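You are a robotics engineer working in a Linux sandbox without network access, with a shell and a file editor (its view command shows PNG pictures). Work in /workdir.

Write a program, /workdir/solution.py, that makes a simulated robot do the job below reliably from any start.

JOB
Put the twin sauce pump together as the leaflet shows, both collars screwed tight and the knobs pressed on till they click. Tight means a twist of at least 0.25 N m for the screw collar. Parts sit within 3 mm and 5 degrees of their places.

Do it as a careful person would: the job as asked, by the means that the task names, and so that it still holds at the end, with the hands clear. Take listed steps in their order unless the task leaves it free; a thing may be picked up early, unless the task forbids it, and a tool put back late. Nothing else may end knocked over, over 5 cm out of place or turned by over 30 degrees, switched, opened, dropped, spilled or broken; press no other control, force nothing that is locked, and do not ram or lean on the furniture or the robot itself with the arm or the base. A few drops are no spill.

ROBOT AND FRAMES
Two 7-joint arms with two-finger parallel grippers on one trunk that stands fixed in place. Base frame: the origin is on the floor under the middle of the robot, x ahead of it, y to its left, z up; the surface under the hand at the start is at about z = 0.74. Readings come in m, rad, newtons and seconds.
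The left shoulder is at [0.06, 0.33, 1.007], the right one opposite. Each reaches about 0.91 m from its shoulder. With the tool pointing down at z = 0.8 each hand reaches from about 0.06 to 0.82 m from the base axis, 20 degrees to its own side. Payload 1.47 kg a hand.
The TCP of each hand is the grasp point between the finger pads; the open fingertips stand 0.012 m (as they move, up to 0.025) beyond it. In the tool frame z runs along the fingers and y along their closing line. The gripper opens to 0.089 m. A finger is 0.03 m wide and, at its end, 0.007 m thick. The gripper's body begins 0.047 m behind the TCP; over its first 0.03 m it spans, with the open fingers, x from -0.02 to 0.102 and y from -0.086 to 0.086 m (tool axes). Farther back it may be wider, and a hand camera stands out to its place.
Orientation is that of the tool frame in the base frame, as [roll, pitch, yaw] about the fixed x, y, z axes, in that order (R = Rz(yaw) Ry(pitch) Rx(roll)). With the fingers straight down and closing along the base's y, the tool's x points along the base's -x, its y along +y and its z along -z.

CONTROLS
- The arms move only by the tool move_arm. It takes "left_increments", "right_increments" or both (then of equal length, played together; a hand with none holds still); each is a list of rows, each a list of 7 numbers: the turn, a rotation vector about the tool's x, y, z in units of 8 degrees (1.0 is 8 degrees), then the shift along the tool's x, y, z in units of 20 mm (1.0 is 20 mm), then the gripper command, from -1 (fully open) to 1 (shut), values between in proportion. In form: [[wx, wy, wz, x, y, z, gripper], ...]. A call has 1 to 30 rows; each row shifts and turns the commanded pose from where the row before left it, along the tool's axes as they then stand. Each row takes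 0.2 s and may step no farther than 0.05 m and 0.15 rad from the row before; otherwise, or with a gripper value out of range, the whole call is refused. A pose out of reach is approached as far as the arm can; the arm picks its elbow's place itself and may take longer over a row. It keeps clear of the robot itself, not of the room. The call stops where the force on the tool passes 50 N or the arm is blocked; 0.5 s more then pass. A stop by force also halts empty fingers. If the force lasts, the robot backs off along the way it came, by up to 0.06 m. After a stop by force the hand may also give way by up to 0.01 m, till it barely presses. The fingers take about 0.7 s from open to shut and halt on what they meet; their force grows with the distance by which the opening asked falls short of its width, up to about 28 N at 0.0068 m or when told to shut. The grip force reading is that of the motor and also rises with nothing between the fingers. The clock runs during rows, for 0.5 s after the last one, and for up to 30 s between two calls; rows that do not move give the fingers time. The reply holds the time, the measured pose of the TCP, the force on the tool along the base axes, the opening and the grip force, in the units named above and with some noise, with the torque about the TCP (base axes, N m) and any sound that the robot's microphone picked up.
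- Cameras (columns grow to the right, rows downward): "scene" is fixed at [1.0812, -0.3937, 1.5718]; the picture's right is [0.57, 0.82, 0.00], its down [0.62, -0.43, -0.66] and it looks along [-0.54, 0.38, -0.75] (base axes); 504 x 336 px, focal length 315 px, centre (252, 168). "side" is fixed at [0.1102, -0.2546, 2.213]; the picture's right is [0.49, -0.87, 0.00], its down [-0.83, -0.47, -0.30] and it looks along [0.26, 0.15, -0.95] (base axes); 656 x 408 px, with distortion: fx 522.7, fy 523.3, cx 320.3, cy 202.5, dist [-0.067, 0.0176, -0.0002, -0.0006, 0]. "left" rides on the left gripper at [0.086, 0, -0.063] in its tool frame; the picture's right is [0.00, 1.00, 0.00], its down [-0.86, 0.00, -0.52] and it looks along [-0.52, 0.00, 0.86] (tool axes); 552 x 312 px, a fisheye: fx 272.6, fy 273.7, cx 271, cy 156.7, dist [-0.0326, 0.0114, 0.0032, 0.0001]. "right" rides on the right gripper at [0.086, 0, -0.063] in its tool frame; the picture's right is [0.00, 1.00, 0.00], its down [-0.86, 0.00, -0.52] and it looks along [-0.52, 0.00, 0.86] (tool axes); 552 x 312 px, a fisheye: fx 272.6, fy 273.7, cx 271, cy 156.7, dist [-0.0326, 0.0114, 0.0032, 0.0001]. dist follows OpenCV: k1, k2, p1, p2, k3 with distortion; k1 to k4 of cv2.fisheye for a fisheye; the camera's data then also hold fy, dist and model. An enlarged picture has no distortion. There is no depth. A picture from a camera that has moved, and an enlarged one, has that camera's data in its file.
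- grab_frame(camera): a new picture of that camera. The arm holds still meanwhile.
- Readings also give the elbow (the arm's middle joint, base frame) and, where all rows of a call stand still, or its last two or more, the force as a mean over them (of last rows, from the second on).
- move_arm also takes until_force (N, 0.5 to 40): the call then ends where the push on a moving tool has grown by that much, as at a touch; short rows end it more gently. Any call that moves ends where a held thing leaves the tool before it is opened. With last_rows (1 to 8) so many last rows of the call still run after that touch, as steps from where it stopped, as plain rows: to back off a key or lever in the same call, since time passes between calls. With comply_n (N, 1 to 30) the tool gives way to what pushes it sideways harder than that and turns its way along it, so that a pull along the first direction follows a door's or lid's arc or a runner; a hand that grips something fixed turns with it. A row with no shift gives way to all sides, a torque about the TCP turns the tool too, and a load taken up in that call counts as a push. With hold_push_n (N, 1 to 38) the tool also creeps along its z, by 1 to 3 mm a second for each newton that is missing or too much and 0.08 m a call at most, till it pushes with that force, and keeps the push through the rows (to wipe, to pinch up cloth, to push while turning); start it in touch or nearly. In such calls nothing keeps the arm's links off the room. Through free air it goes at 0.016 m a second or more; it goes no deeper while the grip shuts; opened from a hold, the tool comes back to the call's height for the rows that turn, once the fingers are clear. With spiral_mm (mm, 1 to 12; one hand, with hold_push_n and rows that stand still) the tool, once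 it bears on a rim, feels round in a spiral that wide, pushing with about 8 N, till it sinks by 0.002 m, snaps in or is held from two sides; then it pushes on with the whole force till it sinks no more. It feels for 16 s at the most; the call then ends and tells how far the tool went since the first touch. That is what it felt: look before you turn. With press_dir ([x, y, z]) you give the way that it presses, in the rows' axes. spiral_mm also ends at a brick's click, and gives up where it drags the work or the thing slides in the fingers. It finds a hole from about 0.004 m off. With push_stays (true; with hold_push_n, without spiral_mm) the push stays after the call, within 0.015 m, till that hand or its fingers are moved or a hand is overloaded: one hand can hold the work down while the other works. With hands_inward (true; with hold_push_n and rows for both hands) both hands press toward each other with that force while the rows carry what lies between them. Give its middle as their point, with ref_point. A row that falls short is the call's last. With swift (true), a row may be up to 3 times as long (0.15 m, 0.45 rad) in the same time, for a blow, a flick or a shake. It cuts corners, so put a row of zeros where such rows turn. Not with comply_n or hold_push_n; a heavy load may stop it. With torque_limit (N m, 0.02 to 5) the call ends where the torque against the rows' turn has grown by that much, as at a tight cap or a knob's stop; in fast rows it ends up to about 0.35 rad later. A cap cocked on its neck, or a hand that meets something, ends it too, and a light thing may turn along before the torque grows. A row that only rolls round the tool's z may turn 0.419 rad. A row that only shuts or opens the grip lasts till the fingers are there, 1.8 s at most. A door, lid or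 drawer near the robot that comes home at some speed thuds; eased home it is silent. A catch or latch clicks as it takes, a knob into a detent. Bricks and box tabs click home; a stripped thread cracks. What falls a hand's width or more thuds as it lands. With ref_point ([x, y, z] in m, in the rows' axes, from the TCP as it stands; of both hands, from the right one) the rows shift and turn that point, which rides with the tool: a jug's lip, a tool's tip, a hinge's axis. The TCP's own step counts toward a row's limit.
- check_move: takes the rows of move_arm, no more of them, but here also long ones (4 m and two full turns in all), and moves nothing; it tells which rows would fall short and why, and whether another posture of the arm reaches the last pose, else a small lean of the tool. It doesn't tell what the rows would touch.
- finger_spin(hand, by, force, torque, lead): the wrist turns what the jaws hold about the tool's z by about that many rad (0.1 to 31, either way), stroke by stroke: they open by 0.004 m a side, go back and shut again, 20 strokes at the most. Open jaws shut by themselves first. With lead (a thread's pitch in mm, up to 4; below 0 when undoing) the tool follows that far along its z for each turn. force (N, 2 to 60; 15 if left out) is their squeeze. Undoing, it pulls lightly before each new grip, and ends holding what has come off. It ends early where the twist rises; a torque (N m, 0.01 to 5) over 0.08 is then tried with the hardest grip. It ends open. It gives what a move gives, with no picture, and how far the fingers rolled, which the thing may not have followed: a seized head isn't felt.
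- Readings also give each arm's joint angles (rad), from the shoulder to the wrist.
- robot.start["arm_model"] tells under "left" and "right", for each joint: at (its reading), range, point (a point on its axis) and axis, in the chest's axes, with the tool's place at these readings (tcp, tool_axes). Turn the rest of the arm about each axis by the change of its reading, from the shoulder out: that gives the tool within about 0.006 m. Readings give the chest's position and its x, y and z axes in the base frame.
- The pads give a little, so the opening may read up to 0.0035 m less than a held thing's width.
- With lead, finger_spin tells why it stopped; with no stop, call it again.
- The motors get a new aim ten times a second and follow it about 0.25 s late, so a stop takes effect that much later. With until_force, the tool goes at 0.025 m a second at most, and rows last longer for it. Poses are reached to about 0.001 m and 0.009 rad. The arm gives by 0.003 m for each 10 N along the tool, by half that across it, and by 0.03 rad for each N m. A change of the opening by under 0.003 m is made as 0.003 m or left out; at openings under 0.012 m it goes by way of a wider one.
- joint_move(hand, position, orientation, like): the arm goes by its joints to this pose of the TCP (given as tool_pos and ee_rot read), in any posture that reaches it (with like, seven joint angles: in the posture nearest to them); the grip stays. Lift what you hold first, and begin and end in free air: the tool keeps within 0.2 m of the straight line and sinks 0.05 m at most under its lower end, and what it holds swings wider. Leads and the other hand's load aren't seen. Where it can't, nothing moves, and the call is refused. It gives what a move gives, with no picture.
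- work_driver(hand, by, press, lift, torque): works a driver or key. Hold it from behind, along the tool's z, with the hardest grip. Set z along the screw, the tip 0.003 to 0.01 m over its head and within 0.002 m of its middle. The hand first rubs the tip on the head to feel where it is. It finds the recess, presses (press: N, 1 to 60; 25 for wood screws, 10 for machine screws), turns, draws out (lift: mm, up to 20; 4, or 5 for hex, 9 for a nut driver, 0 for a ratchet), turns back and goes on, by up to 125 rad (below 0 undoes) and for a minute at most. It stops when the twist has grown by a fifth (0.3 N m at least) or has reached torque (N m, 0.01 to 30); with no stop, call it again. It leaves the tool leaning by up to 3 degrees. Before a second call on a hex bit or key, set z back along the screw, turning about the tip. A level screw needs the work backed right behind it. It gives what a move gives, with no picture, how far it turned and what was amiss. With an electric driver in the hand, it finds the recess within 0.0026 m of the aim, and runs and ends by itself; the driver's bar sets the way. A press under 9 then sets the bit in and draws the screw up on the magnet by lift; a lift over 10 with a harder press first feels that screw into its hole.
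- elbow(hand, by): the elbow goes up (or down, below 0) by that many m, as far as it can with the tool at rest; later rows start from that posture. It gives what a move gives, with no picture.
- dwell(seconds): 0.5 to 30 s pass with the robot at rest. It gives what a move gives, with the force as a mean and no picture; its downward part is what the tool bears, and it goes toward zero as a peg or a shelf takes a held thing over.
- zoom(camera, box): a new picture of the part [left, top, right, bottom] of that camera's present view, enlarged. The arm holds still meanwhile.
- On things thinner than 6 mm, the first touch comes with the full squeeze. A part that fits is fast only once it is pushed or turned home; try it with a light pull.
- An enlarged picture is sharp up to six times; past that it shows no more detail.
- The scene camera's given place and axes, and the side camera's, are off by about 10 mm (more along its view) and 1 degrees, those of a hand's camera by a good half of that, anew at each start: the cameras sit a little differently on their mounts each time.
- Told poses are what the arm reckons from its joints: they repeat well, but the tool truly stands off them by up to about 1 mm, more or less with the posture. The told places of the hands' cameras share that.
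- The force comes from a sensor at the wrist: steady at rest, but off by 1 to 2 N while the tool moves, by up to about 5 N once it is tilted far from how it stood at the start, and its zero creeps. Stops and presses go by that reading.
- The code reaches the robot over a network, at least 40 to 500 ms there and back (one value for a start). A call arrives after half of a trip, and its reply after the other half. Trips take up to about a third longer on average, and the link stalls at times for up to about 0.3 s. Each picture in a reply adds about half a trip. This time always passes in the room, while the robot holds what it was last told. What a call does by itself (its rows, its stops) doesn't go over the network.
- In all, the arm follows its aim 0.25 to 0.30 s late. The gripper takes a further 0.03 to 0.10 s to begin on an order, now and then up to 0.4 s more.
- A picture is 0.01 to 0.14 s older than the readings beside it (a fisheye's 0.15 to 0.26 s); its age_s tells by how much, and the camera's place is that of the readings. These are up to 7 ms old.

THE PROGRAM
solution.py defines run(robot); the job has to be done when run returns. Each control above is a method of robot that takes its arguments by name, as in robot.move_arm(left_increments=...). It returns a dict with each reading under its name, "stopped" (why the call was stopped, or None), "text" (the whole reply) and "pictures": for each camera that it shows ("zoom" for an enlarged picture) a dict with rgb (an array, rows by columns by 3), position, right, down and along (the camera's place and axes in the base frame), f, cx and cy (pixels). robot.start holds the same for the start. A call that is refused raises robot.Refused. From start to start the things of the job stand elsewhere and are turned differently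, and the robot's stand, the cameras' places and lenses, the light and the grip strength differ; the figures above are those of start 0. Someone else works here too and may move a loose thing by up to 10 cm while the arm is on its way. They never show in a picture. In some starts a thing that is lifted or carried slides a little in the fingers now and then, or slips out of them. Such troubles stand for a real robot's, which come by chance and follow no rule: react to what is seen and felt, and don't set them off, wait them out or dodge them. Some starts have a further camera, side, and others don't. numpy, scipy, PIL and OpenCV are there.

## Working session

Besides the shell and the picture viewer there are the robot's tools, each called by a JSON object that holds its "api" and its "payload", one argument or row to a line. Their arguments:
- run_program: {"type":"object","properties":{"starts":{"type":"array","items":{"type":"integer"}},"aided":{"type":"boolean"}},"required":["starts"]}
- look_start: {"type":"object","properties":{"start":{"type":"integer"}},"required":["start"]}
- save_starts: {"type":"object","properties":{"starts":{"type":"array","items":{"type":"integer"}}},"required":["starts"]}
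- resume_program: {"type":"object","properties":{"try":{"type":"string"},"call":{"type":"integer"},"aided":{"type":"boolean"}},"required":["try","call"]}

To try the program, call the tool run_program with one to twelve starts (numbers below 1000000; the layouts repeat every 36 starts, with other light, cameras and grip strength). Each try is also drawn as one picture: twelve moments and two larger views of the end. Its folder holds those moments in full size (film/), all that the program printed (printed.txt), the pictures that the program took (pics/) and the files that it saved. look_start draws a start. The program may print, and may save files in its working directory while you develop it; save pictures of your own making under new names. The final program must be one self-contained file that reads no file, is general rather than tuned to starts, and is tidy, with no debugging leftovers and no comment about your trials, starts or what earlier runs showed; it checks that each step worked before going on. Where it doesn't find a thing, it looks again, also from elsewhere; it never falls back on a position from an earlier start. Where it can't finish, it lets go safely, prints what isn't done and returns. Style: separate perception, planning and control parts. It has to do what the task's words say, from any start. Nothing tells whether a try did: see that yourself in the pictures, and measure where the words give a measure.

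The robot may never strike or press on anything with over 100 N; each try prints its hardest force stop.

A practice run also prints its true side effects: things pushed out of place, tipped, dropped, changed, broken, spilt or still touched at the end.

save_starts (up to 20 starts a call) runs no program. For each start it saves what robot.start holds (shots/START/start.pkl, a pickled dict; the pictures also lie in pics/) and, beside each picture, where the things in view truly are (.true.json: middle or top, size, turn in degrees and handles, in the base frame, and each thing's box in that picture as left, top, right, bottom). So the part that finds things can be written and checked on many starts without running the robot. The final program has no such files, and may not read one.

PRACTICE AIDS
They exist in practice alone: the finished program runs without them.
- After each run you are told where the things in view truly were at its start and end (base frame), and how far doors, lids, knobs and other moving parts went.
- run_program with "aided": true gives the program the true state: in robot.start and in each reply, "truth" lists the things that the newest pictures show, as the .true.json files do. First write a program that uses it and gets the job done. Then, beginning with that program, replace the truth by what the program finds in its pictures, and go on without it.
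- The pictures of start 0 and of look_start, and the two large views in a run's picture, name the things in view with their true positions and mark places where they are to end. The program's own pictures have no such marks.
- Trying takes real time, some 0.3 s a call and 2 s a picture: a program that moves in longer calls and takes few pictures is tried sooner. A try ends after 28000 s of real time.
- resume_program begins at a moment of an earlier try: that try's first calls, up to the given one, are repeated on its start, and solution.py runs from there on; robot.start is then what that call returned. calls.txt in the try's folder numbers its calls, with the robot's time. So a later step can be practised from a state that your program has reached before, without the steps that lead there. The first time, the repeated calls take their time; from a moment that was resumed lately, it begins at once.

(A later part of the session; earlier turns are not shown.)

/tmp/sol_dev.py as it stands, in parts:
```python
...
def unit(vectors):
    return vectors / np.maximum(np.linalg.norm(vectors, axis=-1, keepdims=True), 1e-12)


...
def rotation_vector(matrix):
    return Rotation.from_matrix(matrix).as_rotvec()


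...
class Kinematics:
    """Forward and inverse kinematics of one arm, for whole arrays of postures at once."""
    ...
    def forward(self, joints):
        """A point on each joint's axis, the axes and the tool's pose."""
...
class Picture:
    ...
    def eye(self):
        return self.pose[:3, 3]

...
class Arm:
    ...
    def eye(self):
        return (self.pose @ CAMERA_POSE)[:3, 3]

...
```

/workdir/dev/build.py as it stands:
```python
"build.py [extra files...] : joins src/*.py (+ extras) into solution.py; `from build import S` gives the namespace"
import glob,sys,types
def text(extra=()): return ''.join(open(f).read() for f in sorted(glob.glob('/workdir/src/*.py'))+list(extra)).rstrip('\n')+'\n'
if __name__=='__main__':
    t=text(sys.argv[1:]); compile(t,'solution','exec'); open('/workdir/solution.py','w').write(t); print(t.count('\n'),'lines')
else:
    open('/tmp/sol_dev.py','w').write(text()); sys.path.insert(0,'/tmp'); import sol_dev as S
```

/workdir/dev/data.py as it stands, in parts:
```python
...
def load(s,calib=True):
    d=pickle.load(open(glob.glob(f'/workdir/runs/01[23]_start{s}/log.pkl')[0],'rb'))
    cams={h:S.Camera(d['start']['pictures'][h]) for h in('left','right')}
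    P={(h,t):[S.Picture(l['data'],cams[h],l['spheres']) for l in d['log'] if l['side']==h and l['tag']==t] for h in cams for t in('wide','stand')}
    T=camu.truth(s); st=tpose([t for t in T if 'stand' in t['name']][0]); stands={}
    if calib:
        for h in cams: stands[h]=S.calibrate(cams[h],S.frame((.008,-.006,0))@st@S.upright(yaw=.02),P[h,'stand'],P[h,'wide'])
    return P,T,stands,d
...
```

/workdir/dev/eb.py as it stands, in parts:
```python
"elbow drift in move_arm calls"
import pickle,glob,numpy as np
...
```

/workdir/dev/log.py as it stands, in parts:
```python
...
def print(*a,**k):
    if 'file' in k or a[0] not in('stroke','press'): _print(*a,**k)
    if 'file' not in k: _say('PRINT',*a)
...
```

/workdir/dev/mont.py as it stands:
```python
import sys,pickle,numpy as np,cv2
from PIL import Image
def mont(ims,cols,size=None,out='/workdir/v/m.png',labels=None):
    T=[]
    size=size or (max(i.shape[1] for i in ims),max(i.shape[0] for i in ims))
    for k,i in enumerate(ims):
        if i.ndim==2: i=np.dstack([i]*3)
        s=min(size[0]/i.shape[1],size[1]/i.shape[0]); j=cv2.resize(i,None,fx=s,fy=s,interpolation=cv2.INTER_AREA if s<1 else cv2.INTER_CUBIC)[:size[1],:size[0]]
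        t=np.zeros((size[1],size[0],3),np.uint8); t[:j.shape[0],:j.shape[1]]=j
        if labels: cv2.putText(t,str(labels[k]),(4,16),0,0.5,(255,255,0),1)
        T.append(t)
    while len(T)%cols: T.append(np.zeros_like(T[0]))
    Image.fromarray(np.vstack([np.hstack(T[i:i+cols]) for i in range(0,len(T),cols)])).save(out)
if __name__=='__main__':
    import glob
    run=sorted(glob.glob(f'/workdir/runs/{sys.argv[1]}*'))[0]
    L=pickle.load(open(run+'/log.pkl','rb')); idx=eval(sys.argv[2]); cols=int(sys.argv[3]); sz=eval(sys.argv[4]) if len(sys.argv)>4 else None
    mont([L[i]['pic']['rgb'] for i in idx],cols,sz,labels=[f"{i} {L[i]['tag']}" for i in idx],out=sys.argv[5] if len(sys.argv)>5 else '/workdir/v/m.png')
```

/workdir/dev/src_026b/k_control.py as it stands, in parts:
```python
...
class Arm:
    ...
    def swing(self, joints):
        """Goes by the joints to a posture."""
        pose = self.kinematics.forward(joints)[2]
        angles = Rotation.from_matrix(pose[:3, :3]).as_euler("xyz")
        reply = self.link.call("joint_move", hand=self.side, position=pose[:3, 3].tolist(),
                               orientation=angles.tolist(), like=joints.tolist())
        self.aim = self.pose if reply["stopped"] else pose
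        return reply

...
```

```bash
cd /workdir/dev; cat eb2.py; cat oc.py; cat pl.py; cat rl.py | head -60; cat log.py
```

```text
from rl import *
np.set_printoptions(suppress=True,precision=2,linewidth=200)
O,st=pickle.load(open('eb.pkl','rb')); K={s:S.Kinematics(st,s) for s in('left','right')}
def swivel(k,j):
    p=k.forward(j)[0]; reach=S.unit(p[:,4]-k.shoulder); level=S.unit(np.cross(S.UP,reach)); e=p[:,3]-k.shoulder
    return np.arctan2(-k.outward*(e*level).sum(1),(e*np.cross(reach,level)).sum(1))
rows=[]
for s,k in K.items():
    L=[o for o in O if o[2]==s]; a=np.array([o[3] for o in L]); b=np.array([o[4] for o in L])
    d=swivel(k,b)-swivel(k,a); A,B=k.forward(a)[2],k.forward(b)[2]; mv=B[:,:3,3]-A[:,:3,3]
    cb,r=k.link_spheres(b); ca,_=k.link_spheres(a)
    for i,o in enumerate(L): rows.append((o[0][1:].replace('start',''),o[1],s,d[i],swivel(k,a[i:i+1])[0],mv[i],a[i],b[i],o[6]-(cb[i,:,1]+r).max(),o[6]-(ca[i,:,1]+r).max(),np.linalg.norm(S.rotation_vector(A[i,:3,:3].T@B[i,:3,:3]))))
pickle.dump(rows,open('eb2.pkl','wb'))
R=[r for r in rows if r[10]<.2]; d=np.abs([r[3] for r in R]); print(len(R),np.percentile(d,[50,90,99,99.9]))
for r in sorted(R,key=lambda r:-abs(r[3]))[:32]: print(*r[:3],'dsw %.2f from %.2f'%r[3:5],'dz %.0f'%(r[5][2]*1000),r[6][:6],r[7][:6],'wall %.0f'%(r[8]*1000))
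print('near wall')
for r in sorted([r for r in rows if r[2]=='left' and '029_start68' not in r[0] and r[0]!='29_68'],key=lambda r:r[8])[:12]: print(*r[:3],'dsw %.2f from %.2f'%r[3:5],'dz %.0f'%(r[5][2]*1000),r[7][:6],'wall %.0f before %.0f'%(r[8]*1000,r[9]*1000))
"offline cell at a call of a run"
from rl import *
class Fake:
    class Refused(Exception): pass
def cell_at(R,n):
    rb=Fake(); rb.start=dict(R.start); c=S.Cell(rb)
    for m in sorted(R.calls):
        if m<=n: c.link.readings.update(R.calls[m]['reply'])
    k=[l for l in R.log if l['n']<=n and ('known' in l or 'things' in l)][-1]
    c.scene.things=[S.Thing(KINDS[a],p,b) for a,p,b in k.get('known') or k['things']]; c.scene.table=k['table']; c.scene.height=k['height']
    for a in c.arms.values(): a.aim=a.pose; a.camera=[R.cams[i] for i,h in R.side.items() if h==a.side][0]
    return c
def park_spheres(c,o):
    poses=S.frame((0.30,0.27 if o.side=='left' else -.36,1.18),S.pointing_down(o.kinematics.outward*np.array([90,120,150])*S.DEG,0))
    j,k=c.space(o).postures(poses[:,None]); j=j[k.argmin(),0]
    return j,np.vstack([np.column_stack(o.kinematics.link_spheres(j)),S.place_spheres(S.gripper_spheres(.089),o.kinematics.forward(j)[2])])
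class Seat:
    def __init__(s,k,p): s.kind,s.pose=k,p
def plan_at(name,n):
    R=Run(name.replace('_','_start')); c=cell_at(R,n); l=[l for l in R.log if 'planned' in l and l['n']==n][0]
    for a in c.arms.values(): c.parked[a]=park_spheres(c,a)[1]
    things=[t for t in c.scene.things if any(t.kind.name==a and np.allclose(t.pose,p) for a,p in l['planned'])]
    return R,c,things,[Seat(things[0].kind,p) for p in l['seats']]
"offline planning of whole jobs; pl.py STARTS [displacements per thing]"
import sys,time,os
from oc import *
from multiprocessing import Pool
def scenes():
    if os.path.exists('/tmp/allscenes.pkl'): D=pickle.load(open('/tmp/allscenes.pkl','rb'))
    else: D={}
    for d in sorted(glob.glob('/workdir/runs/0[2-9]*_start*')):
        s=int(d.split('start')[1])%36
        if s in D and D[s][3] or int(d[14:17])<22 or not os.path.exists(d+'/log.pkl'): continue
        R=pickle.load(open(d+'/log.pkl','rb')); L=[l for l in R['log'] if 'things' in l]
        if L and len(L[0]['things'])==21: D[s]=(L[0]['table'],[(a,p) for a,p,_ in L[0]['things']],{k:v for k,v in R['start'].items() if k in('arm_model','chest position')},True)
    for s,(B,T) in pickle.load(open('scenes.pkl','rb')).items():
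        if s not in D: D[s]=(B,T,{k:v for k,v in pickle.load(open(f'../shots/{s}/start.pkl','rb')).items() if k in('arm_model','chest position')},False)
    pickle.dump(D,open('/tmp/allscenes.pkl','wb')); return D
def parked(K,o):
    P=S.frame((.30,.27 if o>0 else -.36,1.18),S.pointing_down(o*np.array([120])*S.DEG,0)); q,ok=K.inverse(P,0.); q=q[0]
    return np.vstack([np.column_stack(K.link_spheres(q)),S.place_spheres(S.gripper_spheres(.089),P[0])])
def setup(s):
    B,T,st,_=D[s]; sc=object.__new__(S.Scene); sc.table=B; sc.things=[S.Thing(KINDS[a],p.copy(),a=='stand') for a,p in T]; sc.height=sc.things[0].pose[2,3]
    K={h:S.Kinematics(st,h) for h in('left','right')}; other={'left':parked(K['right'],-1),'right':parked(K['left'],1)}
    return sc,lambda without:{h:S.Space(K[h],sc.prisms(without),other[h],sc.ceiling()) for h in K}
def displace(sc,th,rng):
    old=th.pose
    for _ in range(50):
        a=rng.uniform(0,7); d=rng.uniform(.04,.1); th.pose=S.frame((d*np.cos(a),d*np.sin(a),0))@old
        f=S.transform(th.pose,S.underside(th.kind)[:,:3])+(0,0,.002)
        if S.prism_distance(sc.blockers(th),f).min()>.006 and S.prism_distance(th.prisms,np.vstack([S.transform(o.pose,S.underside(o.kind)[:,:3]) for o in sc.things if o is not th and o.kind is not S.LEAFLET])+(0,0,.002)).min()>.006 and (f[:,:2]>sc.table[0]+.01).all() and (f[:,:2]<sc.table[1]-.01).all(): return True
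    th.pose=old
def job(s):
    sc,sp=setup(s); out=f'{s}: '; rng=np.random.default_rng(s); bad=[]; n=0; tt=0
    for seats in S.leaflet_steps(sc.things[0]):
        while empty:=[x for x in seats if x.thing is None]:
            k=empty[0].kind; E=[x for x in empty if x.kind is k]; t=time.time(); p=S.make_plan(sc,sp,sc.loose(k),E); tt=max(tt,time.time()-t)
            if p is None: return out+f'NONE {k.name}',n,bad
            if p.seat is None: out+=f'SHIFT {k.name} '; p.thing.pose=p.legs[0].place.part; continue
            out+=f"{k.name[:3]}{'R' if len(p.legs)>1 else ''}{p.cost:.1f} " if p.cost>SHOW else ''
            th=p.thing; old=th.pose
            for _ in range(ND if k not in(S.BALL,) else 0):
                if displace(sc,th,rng):
                    q=S.make_plan(sc,sp,[th],E); n+=1
                    if q is None:
                        picks=[len(S.approaches(x,th.pose,S.fitting_holds(k))) for x in sp(th).values()]
                        bad.append(f"{k.name[:3]}{np.round(th.position[:2]*1000).astype(int).tolist()}{picks}".replace(', ',','))
                th.pose=old
            th.pose,th.assembled,p.seat.thing=p.seat.pose,True,th
    return out+f'({tt:.0f}s)',n,bad
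D=scenes(); ND=int(sys.argv[2]) if len(sys.argv)>2 else 0; SHOW=2.0
if __name__=='__main__':
    with Pool(2) as pool:
        N=M=0
        for o,n,bad in pool.imap(job,eval(sys.argv[1])): print(o,*bad,flush=True); N+=n; M+=len(bad)
    print(M,'of',N)
"run log access"
from build import S
import pickle,glob,numpy as np,cv2
from mont import mont
KINDS={k.name:k for k in vars(S).values() if isinstance(k,S.Kind)}
class Run:
    def __init__(s,name):
        s.dir=sorted(glob.glob(f'/workdir/runs/{name}'+('' if 'start' in name else '*')))[0]; d=pickle.load(open(s.dir+'/log.pkl','rb')); s.log=d['log']; s.start=d['start']; s.side=d['cams']
        s.cams={i:S.Camera(d['start']['pictures'][h]) for i,h in d['cams'].items()} if 'arm_model' in d['start'] else None
        for l in s.log:
            if 'calibrated' in l: s.cams[l['calibrated']].mount=l['mount']
        s.pics={l['n']:l for l in s.log if 'pic' in l}; s.calls={l['n']:l for l in s.log if 'call' in l}; s.fits=[l for l in s.log if 'fit' in l]
    def pic(s,n):
        l=s.pics[n]; return S.Picture(dict(l['pic'],rgb=cv2.imdecode(l['pic']['png'],1)),s.cams[l['cam']],l['spheres'])
    def fitpic(s,f):
        p=s.pic(f['n'])
        if 'free' in f: p.free=np.unpackbits(f['free'])[:p.free.size].reshape(p.free.shape).astype(np.float32)
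        return p
def draw(pic,items,k=1,blockers=S.NO_PRISMS,mask=True):
    im=np.clip(pic.rgb,0,255)
    if mask: im=im.copy(); im[cv2.morphologyEx(pic.free,cv2.MORPH_GRADIENT,np.ones((2,2)))>0]=(0,255,255)
    im=cv2.resize(im.astype(np.uint8),None,fx=k,fy=k,interpolation=cv2.INTER_CUBIC)
    for edges,pose in items:
        for u in S.Outline(edges if isinstance(edges,S.Shape) else S.Shape(edges),pose,pic,blockers).pixels: cv2.circle(im,tuple(int(x) for x in ((u+.5)*k-.5)*16),20,(255,0,255),-1,cv2.LINE_AA,4)
    return im
def show(R,ns,cols=3,size=(500,500)):
    F=[f for f in R.fits if f['n'] in ns]
    mont([draw(R.fitpic(f),[(KINDS[f['kind']].all_round if f.get('round') else KINDS[f['kind']].edges,f['pose'])],1,f.get('blockers',S.NO_PRISMS)) for f in F],cols,size,labels=[f"{f['n']} {f['fit']} {f['kind']}" for f in F])
if __name__=='__main__':
    import sys; R=Run(sys.argv[1]); show(R,eval(sys.argv[2]),*(eval(a) for a in sys.argv[3:]))


# ---- dev logging wrapper
import pickle as _pk, sys as _sys, time as _tm, traceback as _tb, os as _os, re as _re
_SEEN={}; _LOG=[]; _N=[0]; _CELL=[None]; _F=open('dev.txt','w',buffering=1)
def _say(*a): print(f'[{_N[0]}]',*a,file=_F)
def _mm(v): return np.round(np.asarray(v)*1000,1).tolist()
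def _d(a,b):
    "pose b against a, base axes"
    return f"d{_mm((b-a)[:3,3])} r{np.round(np.degrees(rotation_vector(b[:3,:3]@a[:3,:3].T)),1).tolist()}"
_call=Link.call
def _c(self,control,**k):
    if not _SEEN:
        for t in self.readings.get('truth') or []: _SEEN.setdefault((t['name'],),[]).append(np.array(t['centre']))
    try: r=_call(self,control,**k)
    except Refusal as e: _say('REFUSED',str(e)[:80],np.round(self.readings[k.get('hand','left')+'_joint angles'],2).tolist(),np.round(k.get('like',0),2).tolist()); raise
    _N[0]+=1
    side=k.get('hand') or k.get('camera') or ('left' if 'left_increments' in k else 'right' if 'right_increments' in k else None)
    _LOG.append(dict(n=_N[0],call=control,args=k,reply={a:b for a,b in r.items() if a!='pictures'}))
    for t in r.get('truth') or []:
        key=(t['name'],); c=np.array(t['centre']); known=_SEEN.setdefault(key,[])
        if not any(np.linalg.norm(c-o)<.004 for o in known):
            if len(known)>=(1 if t['name'] in('drip tray','red tub','brown tub','pump stand','push knob','screw collar') else 2) and c[2]<.83 and np.linalg.norm((c-_SEEN[('pump stand',)][0])[:2])>.1 and not any(np.linalg.norm(c-np.array(self.readings[s+'_tool_pos']))<.07 and self.readings[s+'_finger_force']>5 for s in('left','right')): _say('  TRUTH new',t['name'],_mm(c),t.get('yaw'),_mm(t.get('size',0)))
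            known.append(c)
    heard=_re.findall(r'heard.*',r['text'])
    if r.get('stopped') or heard: _say('  ',control,side,'STOP' ,(r.get('stopped') or '').split(';')[0].replace('the force on the tool changed by as much as was asked','touch').replace('stopped in ','')[:110],heard,side and (_mm(r[side+'_tool_pos']),np.round(r[side+'_ft_force'],1).tolist(),np.round(r[side+'_ft_torque'],2).tolist(),_mm(r[side+'_opening'])))
    return r
Link.call=_c
_pinit=Picture.__init__
def _pi(self,data,camera,spheres):
    _pinit(self,data,camera,spheres); self.n=_N[0]
    f=_sys._getframe(1); names=[]
    while f and len(names)<6: names.append(f.f_code.co_name); f=f.f_back
    _LOG.append(dict(n=_N[0],pic={**{k:v for k,v in data.items() if k!='rgb'},'png':cv2.imencode('.png',data['rgb'])[1]},mount=camera.mount.copy(),cam=id(camera),spheres=spheres,stack=names))
Picture.__init__=_pi
def _wrap(name,after,owner=None):
    f=getattr(owner,name) if owner else globals()[name]
    def g(*a,**k):
        before=after(None,*a,**k) if getattr(after,'pre',0) else None
        r=f(*a,**k); after((r,before) if getattr(after,'pre',0) else r,*a,**k); return r
    if owner: setattr(owner,name,g)
    else: globals()[name]=g
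def _held(r,shape,expected,pads,picture,steady,roll):
    kind=[k for k in HANDLING if shape in(k.standing,k.all_round)][0]
    if r is None: _say('held NONE'); r=expected
    _LOG.append(dict(n=picture.n,fit='held',kind=kind.name,prior=expected,pose=r,pads=pads,steady=steady,round=shape is kind.all_round))
    i=np.linalg.inv(pads); _say('held',kind.name,_d(i@expected,i@r),'sup %.2f'%support(shape,r,[picture]))
_wrap('locate_held',_held)
def _seated(r,kind,seat,pictures,blockers):
    _LOG.append(dict(n=pictures[-1].n,fit='seated',kind=kind.name,prior=seat,pose=seat if r is None else r,blockers=blockers))
    _say('seated',kind.name,len(pictures),None if r is None else _d(seat,r)+' sup %.2f'%support(kind.standing,r,pictures,blockers,.8*MM))
_wrap('locate_seated',_seated)
def _conf(r,scene,thing,picture,least):
    if r is None: return thing.pose.copy()
    ok,old=r; b=scene.blockers(thing)
    _LOG.append(dict(n=picture.n,fit='confirm',kind=thing.kind.name,prior=old,pose=thing.pose.copy(),blockers=b,ok=ok,assembled=thing.assembled,round=not thing.stands))
    _say('confirm',thing.kind.name,ok,_d(old,thing.pose),'sup %.2f'%support(thing.shape,thing.pose,[picture],b,.8*MM))
_wrap('lies_in_barrel',lambda r,kind,b,p:_say('inbarrel',kind.name,r))
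_conf.pre=1; _wrap('confirm',_conf,Scene)
def _upd(r,scene,pictures,*a,**k):
    _LOG.append(dict(n=_N[0],things=[(t.kind.name,t.pose.copy(),t.assembled) for t in scene.things],table=scene.table,pics=[p.n for p in pictures],height=scene.height))
    _say('update',' '.join(f"{t.kind.name}{np.round(t.position[:2]*1000).astype(int).tolist()}" for t in scene.things if not t.assembled),'missing',[k.name for k in scene.missing()],'height',_mm(scene.height))
_wrap('update',_upd,Scene)
def _cal(r,camera,stand,close,wide):
    _LOG.append(dict(n=_N[0],calibrated=id(camera),mount=camera.mount.copy())); _say('calibrate',_d(stand,r),'mount',_d(np.eye(4),camera.mount),'sup %.2f'%support(STAND.standing,r,close))
_wrap('calibrate',_cal)
def _np(p,scene,spaces,things,seats):
    _LOG.append(dict(n=_N[0],planned=[(t.kind.name,t.pose.copy()) for t in things],seats=[s.pose for s in seats],known=[(t.kind.name,t.pose.copy(),t.assembled) for t in _CELL[0].scene.things],table=_CELL[0].scene.table,height=_CELL[0].scene.height))
    if p is None: return _say('PLAN none',things[0].kind.name)
    _say('PLAN',p.thing.kind.name,*['SHIFT',_mm(p.legs[0].place.part[:2,3])]*(p.seat is None),*['%s w%.0f lean %.0f cost %.1f/%.1f open %.0f/%.0f lift %.2f/%.2f'%(l.side,l.pick.hold.width*1000,np.degrees(np.arccos(np.clip(-l.pick.hand[2,2],-1,1))),l.pick.cost,l.place.cost,l.pick.opening*1000,l.place.opening*1000,l.pick.lift,l.place.lift) for l in p.legs],'clock',_CELL[0].link.readings['clock'])
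_wrap('make_plan',_np)
def _ts(t): return f"{_mm(t.middle-(0,0,.74))} t{np.degrees(tilt_of(t.pose)):.0f} foot{(t.foot-.74)*1000:.0f}"
def _rec(r,scene,thing,pictures):
    if r is None: return thing.pose.copy()
    b=scene.blockers(thing); k=thing.kind
    _LOG.append(dict(n=_N[0],fit='recognise',kind=k.name,prior=r[1],pose=thing.pose.copy(),blockers=b,pics=[p.n for p in pictures],round=True,height=scene.height,ok=thing in scene.things))
    T=[np.linalg.norm(t['centre']-thing.hull.min(0)/2-thing.hull.max(0)/2) for t in _CELL[0].link.readings.get('truth') or [] if k.name in t['name']]
    _say('recognise',k.name,thing in scene.things,len(pictures),_ts(thing),'from t%.0f'%np.degrees(tilt_of(r[1])),'sup %.2f ev %.0f err %.0f'%(support(k.all_round,thing.pose,pictures,b,.8*MM),evidence(k.all_round,thing.pose,pictures,b),min(T,default=9)*1000))
_rec.pre=1; _wrap('recognise',_rec,Scene)
def _gl(r,scene,kind,pictures):
    b=prisms_of(scene.things); _LOG.append(dict(n=_N[0],glimpses=kind.name,poses=[t.pose.copy() for t in r],pics=[p.n for p in pictures],blockers=b,table=scene.table,height=scene.height))
    _say('glimpses',kind.name,*[_ts(t)+' sup %.2f;'%support(kind.all_round,t.pose,pictures,b,.8*MM) for t in r[:3]],'truth',[_mm(np.subtract(t['centre'],(0,0,.74))) for t in _CELL[0].link.readings.get('truth') or [] if kind.name in t['name']])
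_wrap('glimpses',_gl,Scene)
_wrap('take_over',lambda r,c,g:_say('taken over F',c.arm.reading('ft_force').round(1).tolist(),g.arm.reading('ft_force').round(1).tolist(),_mm(c.arm.opening)),Carrier)
def _ins(r,t,goal,sway): _say('insert',r,_d(goal,t.fitter.part.pose),'F',np.round(t.arm.reading('ft_force'),1).tolist(),'sway',_mm(sway[:2]))
_wrap('insert',_ins,Transfer)
_wrap('screw',lambda r,arm,*a:_say('screwed',_mm(arm.pose[:3,3]),arm.reading('ft_force').round(1).tolist(),arm.reading('ft_torque').round(2).tolist()))
_wrap('__init__',lambda r,cell,robot:_CELL.__setitem__(0,cell),Cell)
_print=print
def print(*a,**k):
    if 'file' in k or a[0] not in('stroke','press'): _print(*a,**k)
    if 'file' not in k: _say('PRINT',*a)
_run=run
def run(robot):
    t=_tm.time()
    try: _run(robot)
    except Exception: print(_tb.format_exc()[-900:])
    finally:
        _say('END wall',round(_tm.time()-t),'cpu',round(_tm.process_time()),'clock',_CELL[0].link.readings['clock'])
        _pk.dump(dict(log=_LOG,start=dict(robot.start),cams={id(a.camera):s for s,a in _CELL[0].arms.items()}),open('log.pkl','wb'))
```

```bash
cd /workdir/dev; export OMP_NUM_THREADS=1 OPENBLAS_NUM_THREADS=1; cat > eb3.py <<'E'
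from rl import *
np.set_printoptions(suppress=True,precision=2,linewidth=200)
def swivel(k,j):
    p=k.forward(j)[0]; reach=S.unit(p[:,4]-k.shoulder); level=S.unit(np.cross(S.UP,reach)); e=p[:,3]-k.shoulder
    return np.arctan2(-k.outward*(e*level).sum(1),(e*np.cross(reach,level)).sum(1))
out=[]
for d in sorted(glob.glob('/workdir/runs/02[6-9]_start*')):
    R=pickle.load(open(d+'/log.pkl','rb'))
    for s in('left','right'):
        k=S.Kinematics(R['start'],s); seq=[]; 
        def flush():
            if len(seq)>1:
                J=np.array([q for _,q in seq]); sw=swivel(k,J); P=k.forward(J)[2]; low=P[:,2,3].argmin()
                i=np.abs(sw-sw[0]).argmax()
                out.append((d[14:].replace('start',''),seq[0][0],s,sw[0],sw[low]-sw[0],sw[i]-sw[0],J[0],J[low],P[low,:3,3],P[0,2,3]-P[low,2,3],len(seq)))
        for l in R['log']:
            if 'call' not in l: continue
            if l['call']=='joint_move' and l['args']['hand']==s: flush(); seq=[(l['n'],l['reply'][s+'_joint angles'])]
            elif l['call']=='move_arm' and s+'_increments' in l['args'] and seq: seq.append((l['n'],l['reply'][s+'_joint angles']))
        flush()
pickle.dump(out,open('eb3.pkl','wb'))
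j4=np.array([max(o[6][3],o[7][3]) for o in out]); dl=np.array([o[4] for o in out]); dm=np.array([o[5] for o in out]); j6=np.array([min(o[6][5],o[7][5]) for o in out])
for lo,hi in zip([0,1,1.5,2,2.2,2.3,2.4,2.5,2.6],[1,1.5,2,2.2,2.3,2.4,2.5,2.6,3.2]):
    m=(j4>=lo)&(j4<hi); print(lo,hi,m.sum(),np.percentile(dl[m],[0,5,50,95,100]),np.percentile(dm[m],[0,5,50,95,100]))
for o in sorted(out,key=lambda o:o[5])[:30]: print(*o[:3],'from %.2f low %.2f max %.2f'%o[3:6],o[6][:6],o[7][:6],o[8],'%.2f'%o[9],o[10])
E
python3 eb3.py
```

```text
0 1 5 [-0.05 -0.04 -0.01  0.    0.  ] [-0.05 -0.04 -0.01  0.    0.  ]
1 1.5 785 [-0.84 -0.03 -0.    0.25  0.77] [-0.84 -0.03 -0.    0.26  0.81]
1.5 2 447 [-0.24 -0.02 -0.    0.03  0.22] [-0.26 -0.02 -0.    0.04  0.24]
2 2.2 134 [-0.07 -0.01  0.    0.09  0.12] [-0.07 -0.02  0.    0.09  0.12]
2.2 2.3 66 [-0.12 -0.04  0.    0.02  0.04] [-0.18 -0.16  0.    0.02  0.04]
2.3 2.4 76 [-0.02 -0.01  0.    0.09  0.11] [-0.2  -0.01  0.01  0.09  0.11]
2.4 2.5 54 [-0.05 -0.02 -0.    0.02  0.06] [-0.05 -0.02 -0.    0.02  0.06]
2.5 2.6 39 [-0.44 -0.43  0.    0.02  0.04] [-0.44 -0.43  0.    0.05  0.19]
2.6 3.2 86 [-0.45 -0.29  0.    0.01  0.12] [-0.45 -0.29 -0.    0.02  0.12]
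026_24 444 left from -0.00 low -0.84 max -0.84 [ 0.62  0.72  0.01  0.99 -0.53  1.33] [-0.25  1.06  1.01  1.17 -0.35  1.11] [0.69 0.03 0.89] 0.11 32
028_41 420 left from 0.00 low -0.75 max -0.77 [ 0.66  0.64 -0.    1.15 -0.5   1.15] [-0.15  1.01  0.92  1.2  -0.28  1.02] [ 0.67 -0.02  0.89] 0.11 36
028_58 425 left from 0.01 low -0.75 max -0.77 [ 0.49  0.73 -0.01  1.03 -0.47  1.13] [-0.23  1.06  0.88  1.07 -0.28  1.02] [0.75 0.08 0.89] 0.11 39
026_27 737 left from 0.01 low -0.59 max -0.61 [ 0.55  0.67 -0.01  1.04 -0.33  1.31] [-0.09  0.93  0.74  1.12 -0.24  1.19] [0.68 0.05 0.89] 0.12 33
027_9 607 left from 0.00 low -0.59 max -0.60 [ 0.45  0.67 -0.    1.03 -0.34  1.37] [-0.23  0.9   0.76  1.18 -0.24  1.18] [0.7  0.11 0.89] 0.11 30
027_27 423 left from 0.01 low 0.05 max -0.58 [ 0.55  0.67 -0.01  1.04 -0.33  1.31] [ 0.58  0.72 -0.08  1.29 -0.31  1.02] [0.68 0.04 0.89] 0.12 33
028_49 449 left from -0.00 low 0.04 max -0.56 [ 0.56  0.64  0.    1.11 -0.33  1.25] [ 0.59  0.67 -0.06  1.37 -0.34  0.95] [0.67 0.03 0.89] 0.12 32
026_31 453 left from -0.01 low -0.53 max -0.54 [ 0.53  0.67  0.01  1.05 -0.32  1.24] [-0.08  0.89  0.7   1.18 -0.22  1.08] [0.69 0.04 0.89] 0.11 36
029_67 572 left from -0.00 low -0.52 max -0.53 [ 0.53  0.66  0.01  1.06 -0.32  1.24] [-0.05  0.91  0.68  1.14 -0.21  1.11] [0.69 0.03 0.89] 0.11 37
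029_68 697 left from 0.35 low -0.45 max -0.45 [-0.99 -0.4   0.93  2.54  0.27  0.75] [-1.41  0.11  1.29  2.61 -0.56  0.45] [0.45 0.37 0.8 ] 0.10 8
029_68 659 left from 0.33 low -0.44 max -0.44 [-0.97 -0.39  0.92  2.54  0.24  0.75] [-1.27  0.11  1.16  2.6  -0.58  0.45] [0.45 0.37 0.79] 0.10 8
029_68 621 left from 0.33 low -0.44 max -0.44 [-0.98 -0.38  0.93  2.53  0.22  0.77] [-1.22  0.12  1.12  2.59 -0.63  0.48] [0.45 0.38 0.79] 0.10 8
029_68 735 left from 0.33 low -0.43 max -0.43 [-0.97 -0.38  0.92  2.53  0.22  0.76] [-1.24  0.12  1.14  2.59 -0.64  0.47] [0.45 0.37 0.79] 0.10 8
029_68 582 left from 0.33 low -0.43 max -0.43 [-0.98 -0.38  0.93  2.52  0.22  0.77] [-1.22  0.12  1.12  2.59 -0.64  0.47] [0.45 0.37 0.79] 0.10 8
029_70 634 left from -0.00 low -0.43 max -0.43 [ 0.54  0.64  0.01  1.06 -0.16  1.36] [ 0.08  0.83  0.59  1.17 -0.27  1.24] [0.64 0.02 0.89] 0.11 30
027_34 447 left from 0.00 low -0.41 max -0.43 [ 0.54  0.65 -0.    1.05 -0.16  1.37] [ 0.1   0.82  0.55  1.18 -0.26  1.22] [0.64 0.02 0.89] 0.12 28
029_68 544 left from 0.35 low -0.43 max -0.43 [-1.01 -0.4   0.96  2.53  0.26  0.76] [-1.34  0.08  1.24  2.6  -0.51  0.46] [0.45 0.37 0.8 ] 0.10 8
027_2 402 left from -0.01 low -0.40 max -0.42 [ 0.48  0.63  0.01  1.07 -0.17  1.39] [ 0.01  0.79  0.58  1.24 -0.23  1.19] [0.66 0.05 0.89] 0.12 32
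026_21 337 left from 0.31 low -0.41 max -0.41 [-0.84 -0.37  0.9   2.52  0.57  0.8 ] [-0.91  0.12  0.98  2.63  0.04  0.31] [0.45 0.28 0.79] 0.11 7
028_36 295 left from 0.33 low -0.30 max -0.30 [-1.2  -0.43  0.78  2.57  0.38  0.93] [-1.36 -0.03  0.96  2.69  0.07  0.47] [0.38 0.47 0.78] 0.11 7
029_71 519 left from 0.00 low -0.28 max -0.29 [ 0.39  0.6  -0.01  1.1   0.    1.44] [ 0.08  0.68  0.44  1.37 -0.3   1.16] [0.65 0.09 0.89] 0.12 30
027_35 372 left from -0.00 low -0.26 max -0.27 [0.39 0.61 0.   1.07 0.   1.45] [ 0.09  0.68  0.42  1.37 -0.29  1.15] [0.65 0.09 0.89] 0.12 29
029_70 373 left from 0.32 low -0.26 max -0.26 [-1.   -0.44  0.74  2.62  0.4   0.55] [-1.56 -0.07  1.27  2.72 -0.2   0.1 ] [0.46 0.45 0.82] 0.11 7
028_36 413 left from 0.01 low -0.26 max -0.26 [ 0.46  0.53 -0.01  1.21  0.    1.4 ] [ 0.13  0.62  0.44  1.47 -0.28  1.11] [0.62 0.06 0.89] 0.12 29
027_34 370 left from 0.32 low -0.26 max -0.26 [-0.99 -0.44  0.74  2.62  0.4   0.55] [-1.54 -0.07  1.24  2.72 -0.18  0.1 ] [0.46 0.45 0.82] 0.11 7
028_50 369 left from -0.01 low -0.02 max -0.26 [ 0.58  0.46  0.01  1.31 -0.01  1.36] [ 0.56  0.51  0.04  1.56 -0.03  1.06] [ 0.56 -0.01  0.89] 0.11 35
029_66 516 left from -0.00 low -0.25 max -0.26 [ 0.37  0.55  0.01  1.18 -0.01  1.41] [ 0.06  0.64  0.43  1.44 -0.28  1.13] [0.64 0.1  0.89] 0.12 31
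028_39 418 left from 0.00 low -0.25 max -0.25 [ 0.45  0.54  0.    1.2  -0.    1.41] [ 0.13  0.62  0.43  1.45 -0.27  1.13] [0.62 0.06 0.89] 0.11 28
027_30 386 left from -0.01 low -0.25 max -0.25 [ 0.36  0.54  0.01  1.19 -0.01  1.41] [ 0.05  0.62  0.43  1.46 -0.27  1.11] [0.64 0.1  0.89] 0.12 29
026_23 413 left from -0.01 low -0.25 max -0.25 [ 0.47  0.52  0.02  1.22 -0.01  1.4 ] [ 0.15  0.62  0.44  1.47 -0.28  1.12] [0.61 0.05 0.89] 0.12 29
```

```bash
cd /workdir/dev; export OMP_NUM_THREADS=1 OPENBLAS_NUM_THREADS=1; cat > eb4.py <<'E'
from rl import *
np.set_printoptions(suppress=True,precision=2,linewidth=200)
out=pickle.load(open('eb3.pkl','rb')); st=pickle.load(open('eb.pkl','rb'))[1]
def swivel(k,j):
    p=k.forward(j)[0]; reach=S.unit(p[:,4]-k.shoulder); level=S.unit(np.cross(S.UP,reach)); e=p[:,3]-k.shoulder
    return np.arctan2(-k.outward*(e*level).sum(1),(e*np.cross(reach,level)).sum(1))
def slide(k,joints,poses,n,W):
    for i in range(n+2):
        points,axes,tool=k.forward(joints)
        error=np.c_[poses[:,:3,3]-tool[:,:3,3],0.3*S.rotation_vector(poses[:,:3,:3]@tool[:,:3,:3].transpose(0,2,1))]/max(n-i,1)
        J=np.dstack([np.cross(axes,tool[:,None,:3,3]-points),0.3*axes])*W[:,None]
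        step=np.linalg.solve(J@J.transpose(0,2,1)+1e-5*np.eye(7),J@error[...,None])[...,0]*W
        joints=joints+step
    return joints
for s in('left','right'):
    k=S.Kinematics(st,s); L=[o for o in out if o[2]==s and o[10]<15]
    A=np.array([o[6] for o in L]); B=np.array([o[7] for o in L]); P=k.forward(B)[2]; true=swivel(k,B)-swivel(k,A)
    for n in(1,4,12):
        Q=slide(k,A,P,n,np.ones(7)); e=swivel(k,Q)-swivel(k,B); print(s,n,len(L),'true',np.percentile(np.abs(true),[50,90,99,100]),'res',np.percentile(np.abs(e),[50,90,99,100]))
    for i in np.argsort(-np.abs(true))[:14]: print(L[i][:2],'%.2f true %.2f pred %.2f'%(L[i][3],true[i],true[i]+e[i]),A[i],B[i],Q[i])
E
python3 eb4.py
```

```text
left 1 652 true [0.01 0.04 0.36 0.45] res [0.   0.02 0.15 0.78]
left 4 652 true [0.01 0.04 0.36 0.45] res [0.   0.02 0.14 0.25]
left 12 652 true [0.01 0.04 0.36 0.45] res [0.   0.01 0.13 0.6 ]
('029_68', 697) 0.35 true -0.45 pred -0.41 [-0.99 -0.4   0.93  2.54  0.27  0.75  0.69] [-1.41  0.11  1.29  2.61 -0.56  0.45  1.35] [-1.27  0.07  1.17  2.62 -0.49  0.43  1.29]
('029_68', 659) 0.33 true -0.44 pred -0.52 [-0.97 -0.39  0.92  2.54  0.24  0.75  0.78] [-1.27  0.11  1.16  2.6  -0.58  0.45  1.42] [-1.43  0.2   1.31  2.59 -0.73  0.5   1.53]
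('029_68', 621) 0.33 true -0.44 pred -0.59 [-0.98 -0.38  0.93  2.53  0.22  0.77  0.9 ] [-1.22  0.12  1.12  2.59 -0.63  0.48  1.56] [-1.46  0.27  1.34  2.56 -0.86  0.58  1.73]
('029_68', 582) 0.33 true -0.43 pred -0.60 [-0.98 -0.38  0.93  2.52  0.22  0.77  0.86] [-1.22  0.12  1.12  2.59 -0.64  0.47  1.53] [-1.46  0.28  1.35  2.56 -0.88  0.58  1.7 ]
('029_68', 735) 0.33 true -0.43 pred -0.58 [-0.97 -0.38  0.92  2.53  0.22  0.76  0.85] [-1.24  0.12  1.14  2.59 -0.64  0.47  1.53] [-1.46  0.26  1.35  2.56 -0.86  0.57  1.69]
('029_68', 544) 0.35 true -0.43 pred -0.29 [-1.01 -0.4   0.96  2.53  0.26  0.76  0.79] [-1.34  0.08  1.24  2.6  -0.51  0.46  1.4 ] [-1.51 -0.06  1.45  2.63 -0.22  0.4   1.18]
('026_21', 337) 0.31 true -0.41 pred -0.42 [-0.84 -0.37  0.9   2.52  0.57  0.8  -1.1 ] [-0.91  0.12  0.98  2.63  0.04  0.31 -0.73] [-0.97  0.13  1.03  2.63  0.    0.31 -0.7 ]
('028_36', 295) 0.33 true -0.30 pred -0.30 [-1.2  -0.43  0.78  2.57  0.38  0.93  2.44] [-1.36 -0.03  0.96  2.69  0.07  0.47  2.68] [-1.39 -0.03  0.99  2.69  0.07  0.47  2.68]
('029_70', 373) 0.32 true -0.26 pred -0.25 [-1.   -0.44  0.74  2.62  0.4   0.55 -0.04] [-1.56 -0.07  1.27  2.72 -0.2   0.1   0.44] [-1.59 -0.07  1.3   2.72 -0.16  0.1   0.41]
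('027_34', 370) 0.32 true -0.26 pred -0.25 [-0.99 -0.44  0.74  2.62  0.4   0.55 -0.04] [-1.54 -0.07  1.24  2.72 -0.18  0.1   0.41] [-1.56 -0.07  1.27  2.72 -0.14  0.1   0.39]
('028_53', 334) 0.65 true -0.25 pred -0.24 [-1.07 -0.72  0.91  2.61  0.6   0.95  0.1 ] [-1.26 -0.42  1.27  2.74  0.65  0.48  0.13] [-1.26 -0.42  1.28  2.74  0.67  0.48  0.12]
('028_44', 470) 0.33 true -0.24 pred -0.24 [-1.21 -0.38  1.03  2.74  0.54  0.68  2.49] [-1.5  -0.1   1.3   2.77  0.25  0.41  2.71] [-1.51 -0.1   1.31  2.77  0.26  0.41  2.7 ]
('026_23', 295) 0.34 true -0.23 pred -0.23 [-0.93 -0.5   0.65  2.63  0.17  1.01  1.99] [-1.09 -0.14  0.82  2.75 -0.08  0.58  2.23] [-1.11 -0.14  0.84  2.75 -0.07  0.58  2.22]
('026_27', 652) 0.64 true -0.23 pred -0.23 [-1.3  -0.66  1.06  2.49  0.67  0.93 -0.16] [-1.6  -0.41  1.53  2.61  0.73  0.5  -0.15] [-1.6  -0.41  1.53  2.61  0.74  0.5  -0.16]
right 1 952 true [0.01 0.02 0.07 0.12] res [0.   0.02 0.03 0.04]
right 4 952 true [0.01 0.02 0.07 0.12] res [0.   0.02 0.03 0.04]
right 12 952 true [0.01 0.02 0.07 0.12] res [0.   0.02 0.03 0.04]
('026_28', 142) 0.34 true 0.12 pred 0.12 [ 0.57  0.35 -1.11  1.96  0.25  1.19  2.54] [ 0.39  0.6  -0.88  2.07  0.5   0.9   2.4 ] [ 0.39  0.6  -0.88  2.07  0.5   0.9   2.4 ]
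('029_64', 259) 0.34 true 0.11 pred 0.12 [ 0.56  0.36 -1.11  1.96  0.26  1.19  2.53] [ 0.38  0.61 -0.88  2.06  0.5   0.91  2.39] [ 0.39  0.61 -0.88  2.06  0.51  0.91  2.39]
('029_63', 899) 0.73 true 0.11 pred 0.10 [ 0.95  0.92 -0.99  2.04 -0.07 -0.66 -2.33] [ 0.92  1.11 -0.93  1.99  0.04 -0.75 -2.29] [ 0.91  1.11 -0.92  1.99  0.05 -0.75 -2.3 ]
('029_63', 722) 0.72 true 0.11 pred 0.10 [ 0.92  0.9  -0.99  2.04 -0.16 -0.71 -2.29] [ 0.89  1.1  -0.94  1.99 -0.04 -0.8  -2.26] [ 0.88  1.1  -0.93  1.99 -0.03 -0.8  -2.27]
('029_63', 610) 0.73 true 0.11 pred 0.10 [ 0.89  0.9  -1.01  2.08 -0.18 -0.76 -2.28] [ 0.85  1.1  -0.94  2.03 -0.05 -0.85 -2.25] [ 0.85  1.1  -0.94  2.03 -0.05 -0.85 -2.26]
('029_69', 298) -0.02 true 0.10 pred 0.11 [ 0.05 -0.52 -0.02  2.23  1.14  1.66 -1.93] [ 0.11 -0.51  0.12  2.37  1.26  1.45 -2.  ] [ 0.1  -0.51  0.13  2.37  1.26  1.45 -2.01]
('029_63', 866) 0.72 true 0.09 pred 0.09 [ 0.93  0.85 -1.08  1.96 -0.33 -0.6  -2.16] [ 0.91  0.98 -1.05  1.95 -0.23 -0.68 -2.15] [ 0.91  0.98 -1.05  1.95 -0.23 -0.68 -2.15]
('029_63', 656) 0.71 true 0.09 pred 0.09 [ 0.88  0.85 -1.04  1.95 -0.37 -0.65 -2.16] [ 0.87  0.99 -1.02  1.94 -0.26 -0.73 -2.16] [ 0.87  0.99 -1.02  1.94 -0.26 -0.73 -2.16]
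('029_64', 453) 0.02 true -0.09 pred -0.08 [ 0.71  0.78 -0.02  1.11  0.41  0.63 -0.6 ] [ 0.66  0.93  0.09  1.23  0.46  0.36 -0.74] [ 0.67  0.93  0.07  1.23  0.49  0.36 -0.75]
('026_32', 181) 0.36 true 0.07 pred 0.07 [ 0.65  0.43 -0.95  1.85  0.4   1.07  2.63] [ 0.52  0.66 -0.75  1.94  0.62  0.8   2.5 ] [ 0.52  0.66 -0.76  1.94  0.63  0.8   2.5 ]
('029_63', 827) 0.72 true 0.07 pred 0.06 [ 0.85  0.87 -1.03  1.92 -0.38 -0.66 -2.15] [ 0.69  1.07 -0.93  1.66 -0.34 -0.63 -2.1 ] [ 0.68  1.06 -0.93  1.66 -0.34 -0.63 -2.1 ]
('029_63', 794) 0.36 true 0.07 pred 0.06 [ 0.61  0.63 -0.65  1.98 -0.27 -0.62 -2.59] [ 0.6   0.76 -0.65  1.96 -0.2  -0.73 -2.58] [ 0.6   0.76 -0.64  1.96 -0.2  -0.73 -2.59]
('028_52', 290) -0.02 true -0.07 pred -0.06 [ 0.75  0.04  0.39  1.96 -0.04  0.97  0.12] [ 0.77  0.22  0.38  2.16 -0.17  0.61  0.21] [ 0.78  0.22  0.37  2.16 -0.17  0.61  0.21]
('029_63', 689) 0.36 true 0.06 pred 0.06 [ 0.61  0.63 -0.65  1.99 -0.23 -0.64 -2.61] [ 0.6   0.76 -0.64  1.97 -0.17 -0.73 -2.6 ] [ 0.59  0.76 -0.63  1.97 -0.17 -0.73 -2.6 ]
```

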